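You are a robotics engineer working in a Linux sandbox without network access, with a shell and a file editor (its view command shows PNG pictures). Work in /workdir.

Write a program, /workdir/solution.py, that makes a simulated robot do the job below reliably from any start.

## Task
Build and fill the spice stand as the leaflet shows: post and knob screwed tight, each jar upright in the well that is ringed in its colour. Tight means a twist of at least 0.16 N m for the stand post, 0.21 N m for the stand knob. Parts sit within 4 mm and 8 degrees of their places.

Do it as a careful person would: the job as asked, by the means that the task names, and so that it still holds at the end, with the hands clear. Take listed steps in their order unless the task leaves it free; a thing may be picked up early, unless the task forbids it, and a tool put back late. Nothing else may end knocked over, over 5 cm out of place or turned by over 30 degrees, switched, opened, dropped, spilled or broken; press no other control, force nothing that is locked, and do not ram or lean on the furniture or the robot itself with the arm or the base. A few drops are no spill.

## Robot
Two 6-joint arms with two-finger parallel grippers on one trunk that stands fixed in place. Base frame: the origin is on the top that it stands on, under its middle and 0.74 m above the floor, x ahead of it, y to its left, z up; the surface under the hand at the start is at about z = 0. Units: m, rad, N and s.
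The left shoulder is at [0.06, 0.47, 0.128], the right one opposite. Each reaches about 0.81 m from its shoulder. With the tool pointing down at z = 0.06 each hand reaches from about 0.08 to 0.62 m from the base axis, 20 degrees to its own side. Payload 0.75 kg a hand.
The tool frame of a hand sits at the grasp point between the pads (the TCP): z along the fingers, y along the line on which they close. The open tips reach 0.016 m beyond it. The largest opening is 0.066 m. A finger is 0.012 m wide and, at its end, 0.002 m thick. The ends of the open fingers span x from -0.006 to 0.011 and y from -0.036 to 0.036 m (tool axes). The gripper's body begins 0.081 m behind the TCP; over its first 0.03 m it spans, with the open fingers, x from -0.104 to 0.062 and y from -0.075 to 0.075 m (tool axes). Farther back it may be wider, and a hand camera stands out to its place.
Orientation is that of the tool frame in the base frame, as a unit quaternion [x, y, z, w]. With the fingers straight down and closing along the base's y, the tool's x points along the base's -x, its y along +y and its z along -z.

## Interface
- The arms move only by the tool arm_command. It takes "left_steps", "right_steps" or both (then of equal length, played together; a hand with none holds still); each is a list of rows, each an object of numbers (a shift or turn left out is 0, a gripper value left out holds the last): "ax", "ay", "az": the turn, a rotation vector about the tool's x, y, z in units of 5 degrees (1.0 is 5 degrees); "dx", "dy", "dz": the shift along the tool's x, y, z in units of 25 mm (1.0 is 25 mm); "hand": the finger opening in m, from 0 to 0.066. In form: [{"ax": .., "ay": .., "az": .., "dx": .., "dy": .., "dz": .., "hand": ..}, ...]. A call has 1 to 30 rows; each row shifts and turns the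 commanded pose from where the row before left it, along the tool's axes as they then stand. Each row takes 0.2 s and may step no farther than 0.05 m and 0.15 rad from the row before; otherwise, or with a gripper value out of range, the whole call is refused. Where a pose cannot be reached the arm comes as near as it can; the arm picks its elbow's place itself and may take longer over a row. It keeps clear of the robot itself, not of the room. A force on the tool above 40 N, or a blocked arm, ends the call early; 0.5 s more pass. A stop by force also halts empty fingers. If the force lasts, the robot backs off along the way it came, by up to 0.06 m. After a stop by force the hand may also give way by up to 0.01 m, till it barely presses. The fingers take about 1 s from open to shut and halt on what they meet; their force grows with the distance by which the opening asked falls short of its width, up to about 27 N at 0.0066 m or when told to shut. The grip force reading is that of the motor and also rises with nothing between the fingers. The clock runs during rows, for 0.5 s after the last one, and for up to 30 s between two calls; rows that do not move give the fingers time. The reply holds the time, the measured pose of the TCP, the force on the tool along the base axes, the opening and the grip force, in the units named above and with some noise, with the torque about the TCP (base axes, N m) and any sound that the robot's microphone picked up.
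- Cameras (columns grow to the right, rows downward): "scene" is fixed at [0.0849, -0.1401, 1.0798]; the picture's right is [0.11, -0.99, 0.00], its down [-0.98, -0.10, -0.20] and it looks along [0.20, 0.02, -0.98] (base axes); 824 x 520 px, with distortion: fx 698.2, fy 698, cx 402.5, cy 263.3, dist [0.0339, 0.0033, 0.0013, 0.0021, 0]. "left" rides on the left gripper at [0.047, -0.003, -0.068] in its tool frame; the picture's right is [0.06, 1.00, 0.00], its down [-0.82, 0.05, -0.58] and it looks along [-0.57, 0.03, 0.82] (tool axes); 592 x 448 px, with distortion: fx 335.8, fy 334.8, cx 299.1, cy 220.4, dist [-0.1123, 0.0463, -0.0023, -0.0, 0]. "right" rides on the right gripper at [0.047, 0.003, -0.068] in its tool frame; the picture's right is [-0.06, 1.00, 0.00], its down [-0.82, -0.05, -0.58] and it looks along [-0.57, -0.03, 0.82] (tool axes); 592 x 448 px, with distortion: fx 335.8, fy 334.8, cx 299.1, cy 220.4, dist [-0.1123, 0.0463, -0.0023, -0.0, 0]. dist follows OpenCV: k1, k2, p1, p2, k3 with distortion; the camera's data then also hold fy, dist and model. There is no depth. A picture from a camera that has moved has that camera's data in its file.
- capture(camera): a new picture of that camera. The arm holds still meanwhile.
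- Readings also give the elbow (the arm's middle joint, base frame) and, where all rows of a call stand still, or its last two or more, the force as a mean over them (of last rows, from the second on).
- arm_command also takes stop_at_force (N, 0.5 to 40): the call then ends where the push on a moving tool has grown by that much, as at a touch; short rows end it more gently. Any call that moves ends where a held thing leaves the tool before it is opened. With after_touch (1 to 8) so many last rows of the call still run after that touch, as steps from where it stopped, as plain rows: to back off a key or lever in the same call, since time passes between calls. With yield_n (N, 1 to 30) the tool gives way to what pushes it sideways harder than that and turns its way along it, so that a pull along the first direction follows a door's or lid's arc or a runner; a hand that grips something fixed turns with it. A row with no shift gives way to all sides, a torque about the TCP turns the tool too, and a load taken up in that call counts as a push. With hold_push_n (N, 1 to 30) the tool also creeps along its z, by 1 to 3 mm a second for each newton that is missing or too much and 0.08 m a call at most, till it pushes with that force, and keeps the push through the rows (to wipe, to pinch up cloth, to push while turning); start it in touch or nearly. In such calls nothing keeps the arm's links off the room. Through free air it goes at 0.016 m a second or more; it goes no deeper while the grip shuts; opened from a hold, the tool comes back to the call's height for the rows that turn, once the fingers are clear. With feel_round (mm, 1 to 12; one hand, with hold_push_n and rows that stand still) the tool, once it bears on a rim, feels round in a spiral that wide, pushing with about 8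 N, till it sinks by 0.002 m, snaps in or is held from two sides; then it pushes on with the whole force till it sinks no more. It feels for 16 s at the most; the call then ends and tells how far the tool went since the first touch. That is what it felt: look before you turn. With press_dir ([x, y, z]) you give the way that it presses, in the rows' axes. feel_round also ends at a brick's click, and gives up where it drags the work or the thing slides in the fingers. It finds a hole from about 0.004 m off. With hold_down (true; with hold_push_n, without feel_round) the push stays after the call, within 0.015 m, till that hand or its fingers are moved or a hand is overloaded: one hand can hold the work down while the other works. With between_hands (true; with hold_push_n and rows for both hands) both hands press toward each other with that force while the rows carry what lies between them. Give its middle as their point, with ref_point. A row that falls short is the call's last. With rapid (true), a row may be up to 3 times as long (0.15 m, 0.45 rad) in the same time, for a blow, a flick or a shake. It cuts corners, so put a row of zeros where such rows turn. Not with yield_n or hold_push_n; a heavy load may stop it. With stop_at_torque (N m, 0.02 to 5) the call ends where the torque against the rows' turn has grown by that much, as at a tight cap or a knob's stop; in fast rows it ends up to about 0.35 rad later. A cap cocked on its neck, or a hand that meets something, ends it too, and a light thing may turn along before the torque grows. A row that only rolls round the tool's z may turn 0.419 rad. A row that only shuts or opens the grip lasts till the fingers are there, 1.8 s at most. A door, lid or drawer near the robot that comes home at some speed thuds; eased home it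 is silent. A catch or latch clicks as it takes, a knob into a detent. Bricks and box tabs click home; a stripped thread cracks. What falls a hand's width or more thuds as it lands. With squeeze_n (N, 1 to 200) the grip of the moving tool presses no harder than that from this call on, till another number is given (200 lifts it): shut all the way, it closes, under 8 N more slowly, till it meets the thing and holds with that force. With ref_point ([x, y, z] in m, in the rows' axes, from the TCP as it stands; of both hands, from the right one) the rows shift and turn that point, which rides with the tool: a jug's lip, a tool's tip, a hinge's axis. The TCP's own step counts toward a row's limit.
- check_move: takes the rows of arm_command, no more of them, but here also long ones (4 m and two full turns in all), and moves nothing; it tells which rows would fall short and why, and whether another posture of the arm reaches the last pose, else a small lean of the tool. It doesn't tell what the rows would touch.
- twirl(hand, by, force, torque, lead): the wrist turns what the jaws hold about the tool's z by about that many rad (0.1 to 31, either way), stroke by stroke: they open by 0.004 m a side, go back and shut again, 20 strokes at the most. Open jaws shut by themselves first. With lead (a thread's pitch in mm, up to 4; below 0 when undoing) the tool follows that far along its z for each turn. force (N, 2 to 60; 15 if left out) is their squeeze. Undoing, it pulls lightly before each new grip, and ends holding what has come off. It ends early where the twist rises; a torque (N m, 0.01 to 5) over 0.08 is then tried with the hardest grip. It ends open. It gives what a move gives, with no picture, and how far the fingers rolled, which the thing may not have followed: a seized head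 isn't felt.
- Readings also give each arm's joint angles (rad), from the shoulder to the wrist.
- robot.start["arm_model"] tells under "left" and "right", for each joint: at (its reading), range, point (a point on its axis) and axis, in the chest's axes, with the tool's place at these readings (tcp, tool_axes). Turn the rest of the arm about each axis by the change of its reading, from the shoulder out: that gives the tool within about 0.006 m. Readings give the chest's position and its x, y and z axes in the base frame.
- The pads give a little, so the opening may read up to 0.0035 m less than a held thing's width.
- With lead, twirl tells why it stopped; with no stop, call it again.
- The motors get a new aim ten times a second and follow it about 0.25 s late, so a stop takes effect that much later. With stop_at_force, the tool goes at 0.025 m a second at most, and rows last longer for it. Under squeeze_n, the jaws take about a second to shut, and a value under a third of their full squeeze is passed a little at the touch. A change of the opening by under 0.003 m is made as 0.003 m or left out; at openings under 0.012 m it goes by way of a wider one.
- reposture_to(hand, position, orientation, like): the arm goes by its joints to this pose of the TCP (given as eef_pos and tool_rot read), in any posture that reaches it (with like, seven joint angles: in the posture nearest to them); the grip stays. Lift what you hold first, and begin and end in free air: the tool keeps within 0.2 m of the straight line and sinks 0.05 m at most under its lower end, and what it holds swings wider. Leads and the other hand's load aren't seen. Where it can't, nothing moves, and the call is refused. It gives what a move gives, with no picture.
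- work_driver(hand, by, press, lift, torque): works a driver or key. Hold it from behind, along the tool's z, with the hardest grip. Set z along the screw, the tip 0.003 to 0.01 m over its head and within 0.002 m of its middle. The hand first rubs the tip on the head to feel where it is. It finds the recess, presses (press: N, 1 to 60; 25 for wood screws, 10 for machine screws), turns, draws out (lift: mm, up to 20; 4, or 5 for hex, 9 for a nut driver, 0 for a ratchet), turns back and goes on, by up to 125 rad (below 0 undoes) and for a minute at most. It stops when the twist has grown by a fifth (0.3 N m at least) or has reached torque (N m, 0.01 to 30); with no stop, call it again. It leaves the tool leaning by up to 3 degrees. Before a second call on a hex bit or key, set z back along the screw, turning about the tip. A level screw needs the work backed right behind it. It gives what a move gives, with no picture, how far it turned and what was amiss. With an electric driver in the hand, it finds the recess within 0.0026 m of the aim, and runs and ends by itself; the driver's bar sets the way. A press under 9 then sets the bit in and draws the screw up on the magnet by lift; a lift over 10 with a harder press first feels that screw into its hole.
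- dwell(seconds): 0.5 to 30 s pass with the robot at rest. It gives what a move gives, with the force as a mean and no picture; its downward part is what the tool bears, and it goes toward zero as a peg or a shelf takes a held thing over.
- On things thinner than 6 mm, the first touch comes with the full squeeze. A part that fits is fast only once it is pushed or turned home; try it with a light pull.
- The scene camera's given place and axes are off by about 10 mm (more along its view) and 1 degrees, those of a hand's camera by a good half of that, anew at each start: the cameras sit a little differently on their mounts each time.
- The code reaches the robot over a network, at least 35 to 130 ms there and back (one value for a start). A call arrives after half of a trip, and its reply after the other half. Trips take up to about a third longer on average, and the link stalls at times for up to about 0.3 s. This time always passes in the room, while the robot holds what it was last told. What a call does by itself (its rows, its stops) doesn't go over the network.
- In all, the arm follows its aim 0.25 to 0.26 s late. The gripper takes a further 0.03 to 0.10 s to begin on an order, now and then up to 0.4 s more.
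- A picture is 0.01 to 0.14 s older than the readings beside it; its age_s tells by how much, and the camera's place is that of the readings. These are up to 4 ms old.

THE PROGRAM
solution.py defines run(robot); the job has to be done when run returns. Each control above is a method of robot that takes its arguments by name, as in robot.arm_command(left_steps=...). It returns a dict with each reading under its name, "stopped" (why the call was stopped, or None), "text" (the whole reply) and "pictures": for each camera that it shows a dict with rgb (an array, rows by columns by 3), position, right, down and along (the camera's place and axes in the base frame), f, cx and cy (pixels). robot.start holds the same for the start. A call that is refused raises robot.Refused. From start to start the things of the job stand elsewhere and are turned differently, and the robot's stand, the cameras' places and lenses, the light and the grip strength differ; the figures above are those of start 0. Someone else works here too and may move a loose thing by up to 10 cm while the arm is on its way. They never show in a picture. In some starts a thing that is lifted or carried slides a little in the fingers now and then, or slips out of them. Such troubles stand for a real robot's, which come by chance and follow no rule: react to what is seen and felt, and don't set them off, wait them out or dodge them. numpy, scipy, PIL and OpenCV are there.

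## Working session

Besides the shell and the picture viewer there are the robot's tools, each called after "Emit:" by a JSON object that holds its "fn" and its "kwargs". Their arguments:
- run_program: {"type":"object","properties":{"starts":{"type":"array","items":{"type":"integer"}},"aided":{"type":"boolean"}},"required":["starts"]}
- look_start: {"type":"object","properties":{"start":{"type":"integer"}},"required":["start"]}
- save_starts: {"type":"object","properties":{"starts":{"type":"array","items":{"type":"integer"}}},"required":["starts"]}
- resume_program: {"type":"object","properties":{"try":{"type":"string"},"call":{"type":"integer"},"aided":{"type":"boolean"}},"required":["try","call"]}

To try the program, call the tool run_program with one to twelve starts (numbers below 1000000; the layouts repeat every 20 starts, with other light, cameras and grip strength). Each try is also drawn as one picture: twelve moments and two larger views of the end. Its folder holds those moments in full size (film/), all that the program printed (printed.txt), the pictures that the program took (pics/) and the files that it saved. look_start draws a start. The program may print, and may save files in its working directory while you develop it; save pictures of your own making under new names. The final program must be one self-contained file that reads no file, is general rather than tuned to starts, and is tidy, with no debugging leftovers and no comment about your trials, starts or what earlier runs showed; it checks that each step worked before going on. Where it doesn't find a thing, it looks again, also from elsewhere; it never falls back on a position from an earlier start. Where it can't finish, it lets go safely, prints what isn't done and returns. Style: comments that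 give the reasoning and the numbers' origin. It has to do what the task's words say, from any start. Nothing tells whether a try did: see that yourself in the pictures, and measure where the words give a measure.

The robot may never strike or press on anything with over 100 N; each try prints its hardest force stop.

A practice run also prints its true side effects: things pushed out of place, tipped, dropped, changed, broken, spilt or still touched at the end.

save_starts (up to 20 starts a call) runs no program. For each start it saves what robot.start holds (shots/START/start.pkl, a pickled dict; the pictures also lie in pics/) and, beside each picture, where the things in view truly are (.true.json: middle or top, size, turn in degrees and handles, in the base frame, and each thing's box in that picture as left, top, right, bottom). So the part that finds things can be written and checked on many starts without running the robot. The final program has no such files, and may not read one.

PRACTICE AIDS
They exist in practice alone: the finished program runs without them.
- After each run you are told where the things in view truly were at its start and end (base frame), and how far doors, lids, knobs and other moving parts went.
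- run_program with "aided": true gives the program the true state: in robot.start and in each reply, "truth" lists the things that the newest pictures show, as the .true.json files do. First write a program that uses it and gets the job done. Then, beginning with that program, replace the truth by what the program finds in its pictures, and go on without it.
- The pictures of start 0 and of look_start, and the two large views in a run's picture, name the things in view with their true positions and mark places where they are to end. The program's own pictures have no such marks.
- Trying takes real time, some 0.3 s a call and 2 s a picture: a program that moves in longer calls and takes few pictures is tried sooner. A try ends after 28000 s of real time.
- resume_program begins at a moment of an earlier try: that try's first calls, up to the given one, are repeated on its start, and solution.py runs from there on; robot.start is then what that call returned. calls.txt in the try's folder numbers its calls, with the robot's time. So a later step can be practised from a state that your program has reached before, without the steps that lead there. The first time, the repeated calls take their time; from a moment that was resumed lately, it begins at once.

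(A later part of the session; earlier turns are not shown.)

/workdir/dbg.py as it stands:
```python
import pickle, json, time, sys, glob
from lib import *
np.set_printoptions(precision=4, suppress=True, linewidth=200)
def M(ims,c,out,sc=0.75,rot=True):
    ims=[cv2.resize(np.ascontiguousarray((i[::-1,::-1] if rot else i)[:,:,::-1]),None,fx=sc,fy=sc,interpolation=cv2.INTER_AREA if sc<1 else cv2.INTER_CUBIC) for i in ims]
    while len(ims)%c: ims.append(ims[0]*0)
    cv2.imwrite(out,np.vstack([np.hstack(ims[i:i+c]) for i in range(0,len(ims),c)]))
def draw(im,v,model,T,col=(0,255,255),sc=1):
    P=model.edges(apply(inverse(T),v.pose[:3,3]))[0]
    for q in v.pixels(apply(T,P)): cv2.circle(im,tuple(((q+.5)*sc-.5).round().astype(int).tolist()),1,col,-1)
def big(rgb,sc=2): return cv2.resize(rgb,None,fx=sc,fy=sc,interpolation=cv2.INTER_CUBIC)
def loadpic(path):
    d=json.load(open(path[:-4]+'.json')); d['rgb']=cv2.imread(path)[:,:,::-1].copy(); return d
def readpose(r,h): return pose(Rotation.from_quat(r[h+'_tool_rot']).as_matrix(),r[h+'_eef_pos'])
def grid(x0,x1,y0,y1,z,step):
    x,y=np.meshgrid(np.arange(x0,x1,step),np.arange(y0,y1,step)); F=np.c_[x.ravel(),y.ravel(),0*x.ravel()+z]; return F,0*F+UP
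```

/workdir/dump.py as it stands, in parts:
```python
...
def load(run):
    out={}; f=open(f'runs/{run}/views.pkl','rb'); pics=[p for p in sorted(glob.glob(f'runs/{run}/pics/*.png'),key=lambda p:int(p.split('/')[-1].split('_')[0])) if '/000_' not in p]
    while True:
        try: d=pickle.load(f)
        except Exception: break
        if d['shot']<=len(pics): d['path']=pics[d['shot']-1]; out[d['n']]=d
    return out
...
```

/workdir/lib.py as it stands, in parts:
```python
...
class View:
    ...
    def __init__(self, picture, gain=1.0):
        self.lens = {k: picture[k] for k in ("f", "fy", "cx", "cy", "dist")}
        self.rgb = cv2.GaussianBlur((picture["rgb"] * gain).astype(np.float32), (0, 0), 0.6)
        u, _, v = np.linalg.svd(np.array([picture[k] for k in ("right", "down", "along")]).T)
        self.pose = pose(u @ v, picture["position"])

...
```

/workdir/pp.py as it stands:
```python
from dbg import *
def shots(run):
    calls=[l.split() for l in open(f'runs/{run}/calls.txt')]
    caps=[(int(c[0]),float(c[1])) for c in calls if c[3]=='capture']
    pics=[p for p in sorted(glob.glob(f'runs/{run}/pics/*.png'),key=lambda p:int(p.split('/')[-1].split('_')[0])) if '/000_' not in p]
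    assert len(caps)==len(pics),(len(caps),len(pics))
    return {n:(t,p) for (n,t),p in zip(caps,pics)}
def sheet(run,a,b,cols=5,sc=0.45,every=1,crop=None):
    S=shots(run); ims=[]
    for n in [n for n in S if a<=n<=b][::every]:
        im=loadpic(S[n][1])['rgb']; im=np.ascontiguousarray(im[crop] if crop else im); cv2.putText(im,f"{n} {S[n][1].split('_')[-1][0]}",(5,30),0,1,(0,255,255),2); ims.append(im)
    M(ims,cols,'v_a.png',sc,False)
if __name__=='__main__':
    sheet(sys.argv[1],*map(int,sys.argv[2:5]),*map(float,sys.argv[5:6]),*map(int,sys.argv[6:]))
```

Emit:
{"fn": "run_program", "kwargs": {"starts": [220,221,222,223,224,225,226,227,228,229], "aided": false}}

```text
start 220: the program ran to its end; ended at 1278 s after 768 calls; force stops 0; side effects: none; picture: runs/040_start220/film.png
truly, at the start (base frame, m): spice stand foot middle [0.332, -0.112, 0.022], turned -86.0 degrees; spice tier middle [0.34, -0.457, 0.014], turned -69.0 degrees; green oregano jar middle [0.322, 0.128, 0.042], turned -6.0 degrees; white sea salt jar middle [0.247, 0.2, 0.042], turned 1.0 degrees; red paprika jar middle [0.397, 0.056, 0.042], turned 8.0 degrees; blue thyme jar middle [0.322, 0.272, 0.042], turned 15.0 degrees; yellow mustard jar middle [0.397, 0.2, 0.042], turned -6.0 degrees; brown cumin jar middle [0.247, 0.056, 0.042], turned 1.0 degrees; orange cayenne jar middle [0.247, 0.272, 0.042], turned 8.0 degrees; purple sage jar middle [0.322, 0.056, 0.042], turned 15.0 degrees; black allspice jar middle [0.247, 0.128, 0.042], turned -6.0 degrees; teal parsley jar middle [0.397, 0.272, 0.042], turned 1.0 degrees; pink ginger jar middle [0.322, 0.2, 0.042], turned 8.0 degrees; stand post middle [0.404, -0.321, 0.074], turned -94.0 degrees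; stand knob middle [0.294, -0.314, 0.023], turned -94.0 degrees; pale blue jar tray middle [0.322, 0.164, 0.006], turned -90.0 degrees
truly, at the end (base frame, m): spice stand foot middle [0.331, -0.112, 0.022], turned -86.0 degrees; spice tier middle [0.33, -0.112, 0.143], turned -86.0 degrees; green oregano jar middle [0.337, -0.178, 0.048], turned -35.0 degrees; white sea salt jar middle [0.39, -0.141, 0.048], turned 11.0 degrees; blue thyme jar middle [0.326, -0.046, 0.048], turned -51.0 degrees; yellow mustard jar middle [0.271, -0.085, 0.048], turned -108.0 degrees; brown cumin jar middle [0.277, -0.149, 0.048], turned -118.0 degrees; orange cayenne jar middle [0.388, -0.107, 0.176], turned -101.0 degrees; purple sage jar middle [0.345, -0.057, 0.176], turned -60.0 degrees; black allspice jar middle [0.283, -0.082, 0.176], turned -18.0 degrees; teal parsley jar middle [0.288, -0.148, 0.176], turned -134.0 degrees; pink ginger jar middle [0.353, -0.165, 0.176], turned -84.0 degrees; stand knob middle [0.331, -0.112, 0.172], turned 107.0 degrees; cream parts tray middle [0.342, -0.417, 0.01], turned -94.0 degrees; pale blue jar tray middle [0.322, 0.164, 0.006], turned -90.0 degrees
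The stand is built and filled.

start 221: the program ran to its end; ended at 1242 s after 749 calls; force stops 0; side effects: none; picture: runs/040_start221/film.png
truly, at the start (base frame, m): spice stand foot middle [0.332, -0.112, 0.022], turned -86.0 degrees; spice tier middle [0.335, -0.466, 0.014], turned -58.0 degrees; green oregano jar middle [0.33, 0.132, 0.042], turned -7.0 degrees; white sea salt jar middle [0.256, 0.206, 0.042], turned 0.0 degrees; red paprika jar middle [0.404, 0.059, 0.042], turned 7.0 degrees; blue thyme jar middle [0.333, 0.276, 0.042], turned 14.0 degrees; yellow mustard jar middle [0.406, 0.203, 0.042], turned -7.0 degrees; brown cumin jar middle [0.254, 0.062, 0.042], turned 0.0 degrees; orange cayenne jar middle [0.258, 0.278, 0.042], turned 7.0 degrees; purple sage jar middle [0.329, 0.06, 0.042], turned 14.0 degrees; black allspice jar middle [0.255, 0.134, 0.042], turned -7.0 degrees; teal parsley jar middle [0.408, 0.275, 0.042], turned 0.0 degrees; pink ginger jar middle [0.331, 0.204, 0.042], turned 7.0 degrees; stand post middle [0.373, -0.32, 0.074], turned -83.0 degrees; stand knob middle [0.264, -0.333, 0.023], turned -83.0 degrees; pale blue jar tray middle [0.331, 0.168, 0.006], turned -91.0 degrees
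truly, at the end (base frame, m): spice stand foot middle [0.33, -0.112, 0.022], turned -85.0 degrees; spice tier middle [0.33, -0.112, 0.143], turned -84.0 degrees; green oregano jar middle [0.337, -0.177, 0.048], turned -130.0 degrees; white sea salt jar middle [0.39, -0.14, 0.048], turned -3.0 degrees; yellow mustard jar middle [0.27, -0.085, 0.048], turned -93.0 degrees; brown cumin jar middle [0.276, -0.149, 0.048], turned -44.0 degrees; orange cayenne jar middle [0.387, -0.105, 0.176], turned -53.0 degrees; purple sage jar middle [0.343, -0.056, 0.176], turned -61.0 degrees; black allspice jar middle [0.28, -0.084, 0.176], turned -22.0 degrees; teal parsley jar middle [0.287, -0.149, 0.176], turned -90.0 degrees; pink ginger jar middle [0.352, -0.163, 0.176], turned -36.0 degrees; stand knob middle [0.33, -0.112, 0.172], turned -87.0 degrees; cream parts tray middle [0.331, -0.426, 0.01], turned -83.0 degrees; pale blue jar tray middle [0.331, 0.168, 0.006], turned -91.0 degrees
The stand is built and filled.

start 222: the program ran to its end; ended at 1335 s after 796 calls; force stops 0; side effects: none; picture: runs/040_start222/film.png
truly, at the start (base frame, m): spice stand foot middle [0.332, -0.112, 0.022], turned -86.0 degrees; spice tier middle [0.335, -0.447, 0.014], turned -56.0 degrees; green oregano jar middle [0.311, 0.172, 0.042], turned 3.0 degrees; white sea salt jar middle [0.226, 0.232, 0.042], turned 10.0 degrees; red paprika jar middle [0.396, 0.112, 0.042], turned 17.0 degrees; blue thyme jar middle [0.289, 0.315, 0.042], turned 24.0 degrees; yellow mustard jar middle [0.374, 0.255, 0.042], turned 3.0 degrees; brown cumin jar middle [0.247, 0.09, 0.042], turned 10.0 degrees; orange cayenne jar middle [0.215, 0.303, 0.042],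 turned 17.0 degrees; purple sage jar middle [0.322, 0.101, 0.042], turned 24.0 degrees; black allspice jar middle [0.237, 0.161, 0.042], turned 3.0 degrees; teal parsley jar middle [0.363, 0.326, 0.042], turned 10.0 degrees; pink ginger jar middle [0.3, 0.243, 0.042], turned 17.0 degrees; stand post middle [0.368, -0.3, 0.074], turned -81.0 degrees; spice leaflet middle [0.603, -0.099, 0.133], turned -88.0 degrees; pale blue jar tray middle [0.305, 0.208, 0.006], turned -81.0 degrees
truly, at the end (base frame, m): spice stand foot middle [0.33, -0.113, 0.022], turned -85.0 degrees; spice tier middle [0.329, -0.113, 0.143], turned -89.0 degrees; green oregano jar middle [0.337, -0.178, 0.048], turned -71.0 degrees; white sea salt jar middle [0.389, -0.139, 0.048], turned -16.0 degrees; yellow mustard jar middle [0.27, -0.086, 0.048], turned -100.0 degrees; brown cumin jar middle [0.276, -0.15, 0.048], turned -33.0 degrees; orange cayenne jar middle [0.387, -0.111, 0.176], turned 16.0 degrees; purple sage jar middle [0.345, -0.058, 0.176], turned 84.0 degrees; black allspice jar middle [0.282, -0.082, 0.176], turned -13.0 degrees; teal parsley jar middle [0.285, -0.148, 0.176], turned -96.0 degrees; pink ginger jar middle [0.348, -0.166, 0.176], turned -58.0 degrees; stand knob middle [0.33, -0.113, 0.172], turned -89.0 degrees; cream parts tray middle [0.329, -0.407, 0.01], turned -81.0 degrees; pale blue jar tray middle [0.305, 0.208, 0.006], turned -81.0 degrees
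Trouble: not where expected: white jar
The stand is built and filled.

start 223: the program ran to its end; ended at 1203 s after 706 calls; force stops 0; side effects: none; picture: runs/040_start223/film.png
truly, at the start (base frame, m): spice stand foot middle [0.332, -0.062, 0.022], turned -86.0 degrees; spice tier middle [0.334, -0.392, 0.014], turned -69.0 degrees; green oregano jar middle [0.333, 0.2, 0.042], turned 0.0 degrees; white sea salt jar middle [0.251, 0.264, 0.042], turned 7.0 degrees; red paprika jar middle [0.416, 0.137, 0.042], turned 14.0 degrees; blue thyme jar middle [0.317, 0.344, 0.042], turned 21.0 degrees; yellow mustard jar middle [0.4, 0.28, 0.042], turned 0.0 degrees; brown cumin jar middle [0.267, 0.121, 0.042], turned 7.0 degrees; orange cayenne jar middle [0.243, 0.335, 0.042], turned 14.0 degrees; purple sage jar middle [0.341, 0.129, 0.042], turned 21.0 degrees; black allspice jar middle [0.259, 0.192, 0.042], turned 0.0 degrees; teal parsley jar middle [0.392, 0.352, 0.042], turned 7.0 degrees; pink ginger jar middle [0.325, 0.272, 0.042], turned 14.0 degrees; stand post middle [0.399, -0.256, 0.074], turned -94.0 degrees; stand knob middle [0.289, -0.248, 0.023], turned -94.0 degrees; spice leaflet middle [0.603, -0.047, 0.133], turned -86.0 degrees
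truly, at the end (base frame, m): spice stand foot middle [0.33, -0.063, 0.022], turned -85.0 degrees; spice tier middle [0.33, -0.063, 0.143], turned -88.0 degrees; green oregano jar middle [0.336, -0.127, 0.048], turned -74.0 degrees; white sea salt jar middle [0.39, -0.09, 0.048], turned 68.0 degrees; yellow mustard jar middle [0.271, -0.035, 0.048], turned -29.0 degrees; brown cumin jar middle [0.276, -0.099, 0.048], turned -36.0 degrees; orange cayenne jar middle [0.388, -0.062, 0.176], turned 45.0 degrees; purple sage jar middle [0.348, -0.008, 0.176], turned -23.0 degrees; black allspice jar middle [0.284, -0.031, 0.176], turned -11.0 degrees; teal parsley jar middle [0.285, -0.099, 0.176], turned -70.0 degrees; pink ginger jar middle [0.35, -0.116, 0.176], turned -136.0 degrees; stand knob middle [0.33, -0.063, 0.172], turned -97.0 degrees; cream parts tray middle [0.336, -0.352, 0.01], turned -94.0 degrees; pale blue jar tray middle [0.329, 0.236, 0.006], turned -84.0 degrees
Trouble: the left arm was stopped on its way: stopped in row 5 (left hand): the held thing left the tool; the commanded pose is now the measured one
The stand is built and filled.

start 224: the program ran to its end; ended at 1209 s after 749 calls; force stops 0; side effects: none; picture: runs/040_start224/film.png
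truly, at the start (base frame, m): spice stand foot middle [0.332, -0.062, 0.022], turned -86.0 degrees; spice tier middle [0.33, -0.396, 0.014], turned -63.0 degrees; green oregano jar middle [0.34, 0.226, 0.042], turned -4.0 degrees; white sea salt jar middle [0.262, 0.295, 0.042], turned 3.0 degrees; red paprika jar middle [0.418, 0.158, 0.042], turned 10.0 degrees; blue thyme jar middle [0.334, 0.37, 0.042], turned 17.0 degrees; yellow mustard jar middle [0.412, 0.302, 0.042], turned -4.0 degrees; brown cumin jar middle [0.268, 0.151, 0.042], turned 3.0 degrees; orange cayenne jar middle [0.259, 0.367, 0.042], turned 10.0 degrees; purple sage jar middle [0.343, 0.154, 0.042], turned 17.0 degrees; black allspice jar middle [0.265, 0.223, 0.042], turned -4.0 degrees; teal parsley jar middle [0.409, 0.373, 0.042], turned 3.0 degrees; pink ginger jar middle [0.337, 0.298, 0.042], turned 10.0 degrees; stand post middle [0.38, -0.254, 0.074], turned -88.0 degrees; stand knob middle [0.27, -0.258, 0.023], turned -88.0 degrees; pale blue jar tray middle [0.338, 0.262, 0.006], turned -88.0 degrees
truly, at the end (base frame, m): spice stand foot middle [0.33, -0.062, 0.022], turned -86.0 degrees; spice tier middle [0.329, -0.061, 0.143], turned -83.0 degrees; blue thyme jar middle [0.325, 0.003, 0.048], turned -58.0 degrees; yellow mustard jar middle [0.271, -0.033, 0.048], turned -19.0 degrees; brown cumin jar middle [0.275, -0.098, 0.048], turned -41.0 degrees; orange cayenne jar middle [0.387, -0.055, 0.176], turned 8.0 degrees; purple sage jar middle [0.341, -0.006, 0.176], turned -44.0 degrees; black allspice jar middle [0.28, -0.034, 0.176], turned -20.0 degrees; teal parsley jar middle [0.288, -0.101, 0.176], turned -59.0 degrees; pink ginger jar middle [0.354, -0.113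, 0.176], turned -54.0 degrees; stand knob middle [0.33, -0.062, 0.172], turned -89.0 degrees; cream parts tray middle [0.328, -0.356, 0.01], turned -88.0 degrees; pale blue jar tray middle [0.338, 0.262, 0.006], turned -88.0 degrees
The stand is built and filled.

start 225: the program ran to its end; ended at 1321 s after 750 calls; force stops 0; side effects: none; picture: runs/040_start225/film.png
truly, at the start (base frame, m): spice stand foot middle [0.332, -0.112, 0.022], turned -86.0 degrees; spice tier middle [0.333, -0.449, 0.014], turned -70.0 degrees; green oregano jar middle [0.33, 0.139, 0.042], turned -4.0 degrees; white sea salt jar middle [0.253, 0.209, 0.042], turned 3.0 degrees; red paprika jar middle [0.408, 0.07, 0.042], turned 10.0 degrees; blue thyme jar middle [0.325, 0.283, 0.042], turned 17.0 degrees; yellow mustard jar middle [0.403, 0.214, 0.042], turned -4.0 degrees; brown cumin jar middle [0.258, 0.065, 0.042], turned 3.0 degrees; orange cayenne jar middle [0.25, 0.281, 0.042], turned 10.0 degrees; purple sage jar middle [0.333, 0.067, 0.042], turned 17.0 degrees; black allspice jar middle [0.255, 0.137, 0.042], turned -4.0 degrees; teal parsley jar middle [0.4, 0.286, 0.042], turned 3.0 degrees; pink ginger jar middle [0.328, 0.211, 0.042], turned 10.0 degrees; stand post middle [0.399, -0.314, 0.074], turned -95.0 degrees; pale blue jar tray middle [0.329, 0.175, 0.006], turned -88.0 degrees; spice leaflet middle [0.604, -0.095, 0.133], turned -86.0 degrees
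truly, at the end (base frame, m): spice stand foot middle [0.327, -0.115, 0.022], turned -84.0 degrees; spice tier middle [0.327, -0.114, 0.143], turned -82.0 degrees; green oregano jar middle [0.336, -0.179, 0.048], turned -122.0 degrees; white sea salt jar middle [0.387, -0.141, 0.048], turned 80.0 degrees; yellow mustard jar middle [0.267, -0.088, 0.048], turned -106.0 degrees; brown cumin jar middle [0.275, -0.153, 0.048], turned -39.0 degrees; orange cayenne jar middle [0.385, -0.105, 0.176], turned -36.0 degrees; purple sage jar middle [0.337, -0.059, 0.176], turned -14.0 degrees; black allspice jar middle [0.276, -0.087, 0.176], turned -19.0 degrees; teal parsley jar middle [0.287, -0.153, 0.176], turned -87.0 degrees; pink ginger jar middle [0.353, -0.164, 0.176], turned -20.0 degrees; stand knob middle [0.327, -0.115, 0.172], turned -96.0 degrees; cream parts tray middle [0.337, -0.409, 0.01], turned -95.0 degrees; pale blue jar tray middle [0.329, 0.175, 0.006], turned -88.0 degrees
The stand is built and filled.

start 226: the program ran to its end; ended at 1290 s after 783 calls; force stops 0; side effects: none; picture: runs/040_start226/film.png
truly, at the start (base frame, m): spice stand foot middle [0.332, -0.112, 0.022], turned -86.0 degrees; spice tier middle [0.333, -0.438, 0.014], turned -65.0 degrees; green oregano jar middle [0.311, 0.156, 0.042], turned 1.0 degrees; white sea salt jar middle [0.228, 0.219, 0.042], turned 8.0 degrees; red paprika jar middle [0.394, 0.093, 0.042], turned 15.0 degrees; blue thyme jar middle [0.294, 0.299, 0.042], turned 22.0 degrees; yellow mustard jar middle [0.377, 0.236, 0.042], turned 1.0 degrees; brown cumin jar middle [0.244, 0.076, 0.042], turned 8.0 degrees; orange cayenne jar middle [0.22, 0.291, 0.042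], turned 15.0 degrees; purple sage jar middle [0.319, 0.085, 0.042], turned 22.0 degrees; black allspice jar middle [0.236, 0.147, 0.042], turned 1.0 degrees; teal parsley jar middle [0.369, 0.308, 0.042], turned 8.0 degrees; pink ginger jar middle [0.303, 0.228, 0.042], turned 15.0 degrees; stand post middle [0.389, -0.298, 0.074], turned -90.0 degrees; stand knob middle [0.279, -0.298, 0.023], turned -90.0 degrees; spice leaflet middle [0.609, -0.126, 0.133], turned -90.0 degrees
truly, at the end (base frame, m): spice stand foot middle [0.33, -0.113, 0.022], turned -85.0 degrees; spice tier middle [0.329, -0.113, 0.143], turned -88.0 degrees; green oregano jar middle [0.336, -0.178, 0.048], turned -58.0 degrees; white sea salt jar middle [0.389, -0.14, 0.048], turned 10.0 degrees; yellow mustard jar middle [0.27, -0.086, 0.048], turned -104.0 degrees; brown cumin jar middle [0.276, -0.149, 0.048], turned -37.0 degrees; orange cayenne jar middle [0.387, -0.11, 0.176], turned 15.0 degrees; purple sage jar middle [0.344, -0.059, 0.176], turned -51.0 degrees; black allspice jar middle [0.282, -0.082, 0.176], turned 1.0 degrees; teal parsley jar middle [0.285, -0.147, 0.176], turned -22.0 degrees; pink ginger jar middle [0.348, -0.166, 0.176], turned 30.0 degrees; stand knob middle [0.33, -0.113, 0.172], turned -96.0 degrees; cream parts tray middle [0.333, -0.398, 0.01], turned -90.0 degrees; pale blue jar tray middle [0.307, 0.192, 0.006], turned -83.0 degrees
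The stand is built and filled.

start 227: the program ran to its end; ended at 1264 s after 751 calls; force stops 0; side effects: none; picture: runs/040_start227/film.png
truly, at the start (base frame, m): spice stand foot middle [0.332, -0.112, 0.022], turned -86.0 degrees; spice tier middle [0.338, -0.443, 0.014], turned -59.0 degrees; green oregano jar middle [0.334, 0.129, 0.042], turned -6.0 degrees; white sea salt jar middle [0.259, 0.201, 0.042], turned 1.0 degrees; red paprika jar middle [0.409, 0.057, 0.042], turned 8.0 degrees; blue thyme jar middle [0.334, 0.273, 0.042], turned 15.0 degrees; yellow mustard jar middle [0.409, 0.201, 0.042], turned -6.0 degrees; brown cumin jar middle [0.259, 0.057, 0.042], turned 1.0 degrees; orange cayenne jar middle [0.259, 0.273, 0.042], turned 8.0 degrees; purple sage jar middle [0.334, 0.057, 0.042], turned 15.0 degrees; black allspice jar middle [0.259, 0.129, 0.042], turned -6.0 degrees; teal parsley jar middle [0.409, 0.273, 0.042], turned 1.0 degrees; pink ginger jar middle [0.334, 0.201, 0.042], turned 8.0 degrees; stand post middle [0.377, -0.298, 0.074], turned -84.0 degrees; stand knob middle [0.268, -0.31, 0.023], turned -84.0 degrees; pale blue jar tray middle [0.334, 0.165, 0.006], turned -90.0 degrees
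truly, at the end (base frame, m): spice stand foot middle [0.33, -0.112, 0.022], turned -86.0 degrees; spice tier middle [0.331, -0.112, 0.143], turned -84.0 degrees; green oregano jar middle [0.336, -0.177, 0.048], turned -49.0 degrees; white sea salt jar middle [0.39, -0.14, 0.048], turned 76.0 degrees; yellow mustard jar middle [0.272, -0.084, 0.048], turned -94.0 degrees; brown cumin jar middle [0.276, -0.148, 0.048], turned -118.0 degrees; orange cayenne jar middle [0.388, -0.105, 0.176], turned -53.0 degrees; purple sage jar middle [0.341, -0.056, 0.176], turned -13.0 degrees; black allspice jar middle [0.282, -0.082, 0.176], turned -6.0 degrees; teal parsley jar middle [0.288, -0.148, 0.176], turned -149.0 degrees; pink ginger jar middle [0.354, -0.163, 0.176], turned -98.0 degrees; stand knob middle [0.33, -0.112, 0.172], turned -87.0 degrees; cream parts tray middle [0.334, -0.403, 0.01], turned -84.0 degrees; pale blue jar tray middle [0.334, 0.165, 0.006], turned -90.0 degrees
The stand is built and filled.

start 228: the program ran to its end; ended at 1366 s after 801 calls; force stops 0; side effects: none; picture: runs/040_start228/film.png
truly, at the start (base frame, m): spice stand foot middle [0.332, -0.112, 0.022], turned -86.0 degrees; spice tier middle [0.339, -0.444, 0.014], turned -64.0 degrees; green oregano jar middle [0.315, 0.163, 0.042], turned -1.0 degrees; white sea salt jar middle [0.234, 0.228, 0.042], turned 6.0 degrees; red paprika jar middle [0.396, 0.098, 0.042], turned 13.0 degrees; blue thyme jar middle [0.302, 0.307, 0.042], turned 20.0 degrees; yellow mustard jar middle [0.383, 0.242, 0.042], turned -1.0 degrees; brown cumin jar middle [0.247, 0.085, 0.042], turned 6.0 degrees; orange cayenne jar middle [0.227, 0.3, 0.042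], turned 13.0 degrees; purple sage jar middle [0.321, 0.092, 0.042], turned 20.0 degrees; black allspice jar middle [0.24, 0.157, 0.042], turned -1.0 degrees; teal parsley jar middle [0.377, 0.313, 0.042], turned 6.0 degrees; pink ginger jar middle [0.309, 0.235, 0.042], turned 13.0 degrees; stand post middle [0.393, -0.303, 0.074], turned -89.0 degrees; stand knob middle [0.283, -0.304, 0.023], turned -89.0 degrees; spice leaflet middle [0.602, -0.1, 0.133], turned -86.0 degrees
truly, at the end (base frame, m): spice stand foot middle [0.329, -0.112, 0.022], turned -84.0 degrees; spice tier middle [0.329, -0.112, 0.143], turned -85.0 degrees; green oregano jar middle [0.336, -0.177, 0.048], turned 7.0 degrees; white sea salt jar middle [0.389, -0.139, 0.048], turned -7.0 degrees; blue thyme jar middle [0.322, -0.047, 0.048], turned -37.0 degrees; yellow mustard jar middle [0.268, -0.086, 0.048], turned -105.0 degrees; brown cumin jar middle [0.276, -0.15, 0.048], turned -36.0 degrees; orange cayenne jar middle [0.386, -0.106, 0.176], turned -77.0 degrees; purple sage jar middle [0.342, -0.056, 0.176], turned -25.0 degrees; black allspice jar middle [0.279, -0.082, 0.176], turned -31.0 degrees; teal parsley jar middle [0.286, -0.148, 0.176], turned -113.0 degrees; pink ginger jar middle [0.35, -0.164, 0.176], turned -62.0 degrees; stand knob middle [0.329, -0.112, 0.172], turned -92.0 degrees; cream parts tray middle [0.339, -0.404, 0.01], turned -89.0 degrees; pale blue jar tray middle [0.312, 0.199, 0.006], turned -85.0 degrees
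Trouble: not where expected: green jar
The stand is built and filled.

start 229: the program ran to its end; ended at 1320 s after 803 calls; force stops 0; side effects: none; picture: runs/040_start229/film.png
truly, at the start (base frame, m): spice stand foot middle [0.332, -0.112, 0.022], turned -86.0 degrees; spice tier middle [0.339, -0.449, 0.014], turned -64.0 degrees; green oregano jar middle [0.332, 0.162, 0.042], turned 1.0 degrees; white sea salt jar middle [0.249, 0.225, 0.042], turned 8.0 degrees; red paprika jar middle [0.415, 0.099, 0.042], turned 15.0 degrees; blue thyme jar middle [0.315, 0.305, 0.042], turned 22.0 degrees; yellow mustard jar middle [0.398, 0.242, 0.042], turned 1.0 degrees; brown cumin jar middle [0.266, 0.082, 0.042], turned 8.0 degrees; orange cayenne jar middle [0.241, 0.296, 0.042], turned 15.0 degrees; purple sage jar middle [0.34, 0.09, 0.042], turned 22.0 degrees; black allspice jar middle [0.257, 0.153, 0.042], turned 1.0 degrees; teal parsley jar middle [0.39, 0.313, 0.042], turned 8.0 degrees; pink ginger jar middle [0.323, 0.233, 0.042], turned 15.0 degrees; stand post middle [0.392, -0.308, 0.074], turned -89.0 degrees; spice leaflet middle [0.596, -0.086, 0.133], turned -87.0 degrees; pale blue jar tray middle [0.328, 0.197, 0.006], turned -83.0 degrees
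truly, at the end (base frame, m): spice stand foot middle [0.332, -0.111, 0.022], turned -87.0 degrees; spice tier middle [0.331, -0.111, 0.143], turned -85.0 degrees; green oregano jar middle [0.337, -0.177, 0.048], turned 5.0 degrees; white sea salt jar middle [0.391, -0.14, 0.048], turned -8.0 degrees; yellow mustard jar middle [0.272, -0.083, 0.048], turned -103.0 degrees; brown cumin jar middle [0.278, -0.147, 0.048], turned -38.0 degrees; orange cayenne jar middle [0.389, -0.105, 0.176], turned -32.0 degrees; purple sage jar middle [0.344, -0.057, 0.176], turned -24.0 degrees; black allspice jar middle [0.282, -0.083, 0.176], turned 0.0 degrees; teal parsley jar middle [0.289, -0.148, 0.176], turned -69.0 degrees; pink ginger jar middle [0.353, -0.163, 0.176], turned -16.0 degrees; stand knob middle [0.332, -0.111, 0.172], turned -105.0 degrees; cream parts tray middle [0.339, -0.409, 0.01], turned -89.0 degrees; pale blue jar tray middle [0.328, 0.197, 0.006], turned -83.0 degrees
Trouble: not where expected: green jar
The stand is built and filled.
```

```bash
cd /workdir && ls runs/040_start220/ runs/040_start220/film; cat > ends.py <<'E'
from pp import *
tag=sys.argv[1]; ims=[]
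for k in map(int,sys.argv[2:]):
    run=f'{tag}_start{k}'; S=shots(run); N=list(S)
    P={n:np.array(json.load(open(S[n][1][:-4]+'.json'))['position']) for n in N}
    ends=[N[i] for i in range(3,len(N)-1) if all(np.linalg.norm(P[N[i]]-P[N[i-k]])<0.008 for k in (1,2,3)) and np.linalg.norm(P[N[i]]-P[N[i+1]])>0.05 and np.linalg.norm(P[N[i]]-(0.33,-0.1,0.03))>0.3]
    row=[]
    for n in (ends[-1] if ends else N[-2],N[-1]):
        im=np.ascontiguousarray(loadpic(S[n][1])['rgb'][::-1,::-1][90:448,130:460]); cv2.putText(im,f'{k} {n}',(5,25),0,0.8,(0,255,255),2); row.append(im)
    ims+=row
M(ims,6,'v_a.png',0.9,False)
E
python3 ends.py 040 $(seq 220 229)
```

```text
runs/040_start220/:
calls.txt
film
film.png
pics
printed.txt
solution.py

runs/040_start220/film:
00_0s.png
01_40s.png
02_83s.png
03_145s.png
04_206s.png
05_300s.png
06_424s.png
07_588s.png
08_809s.png
09_947s.png
10_1110s.png
11_1278s.png
```

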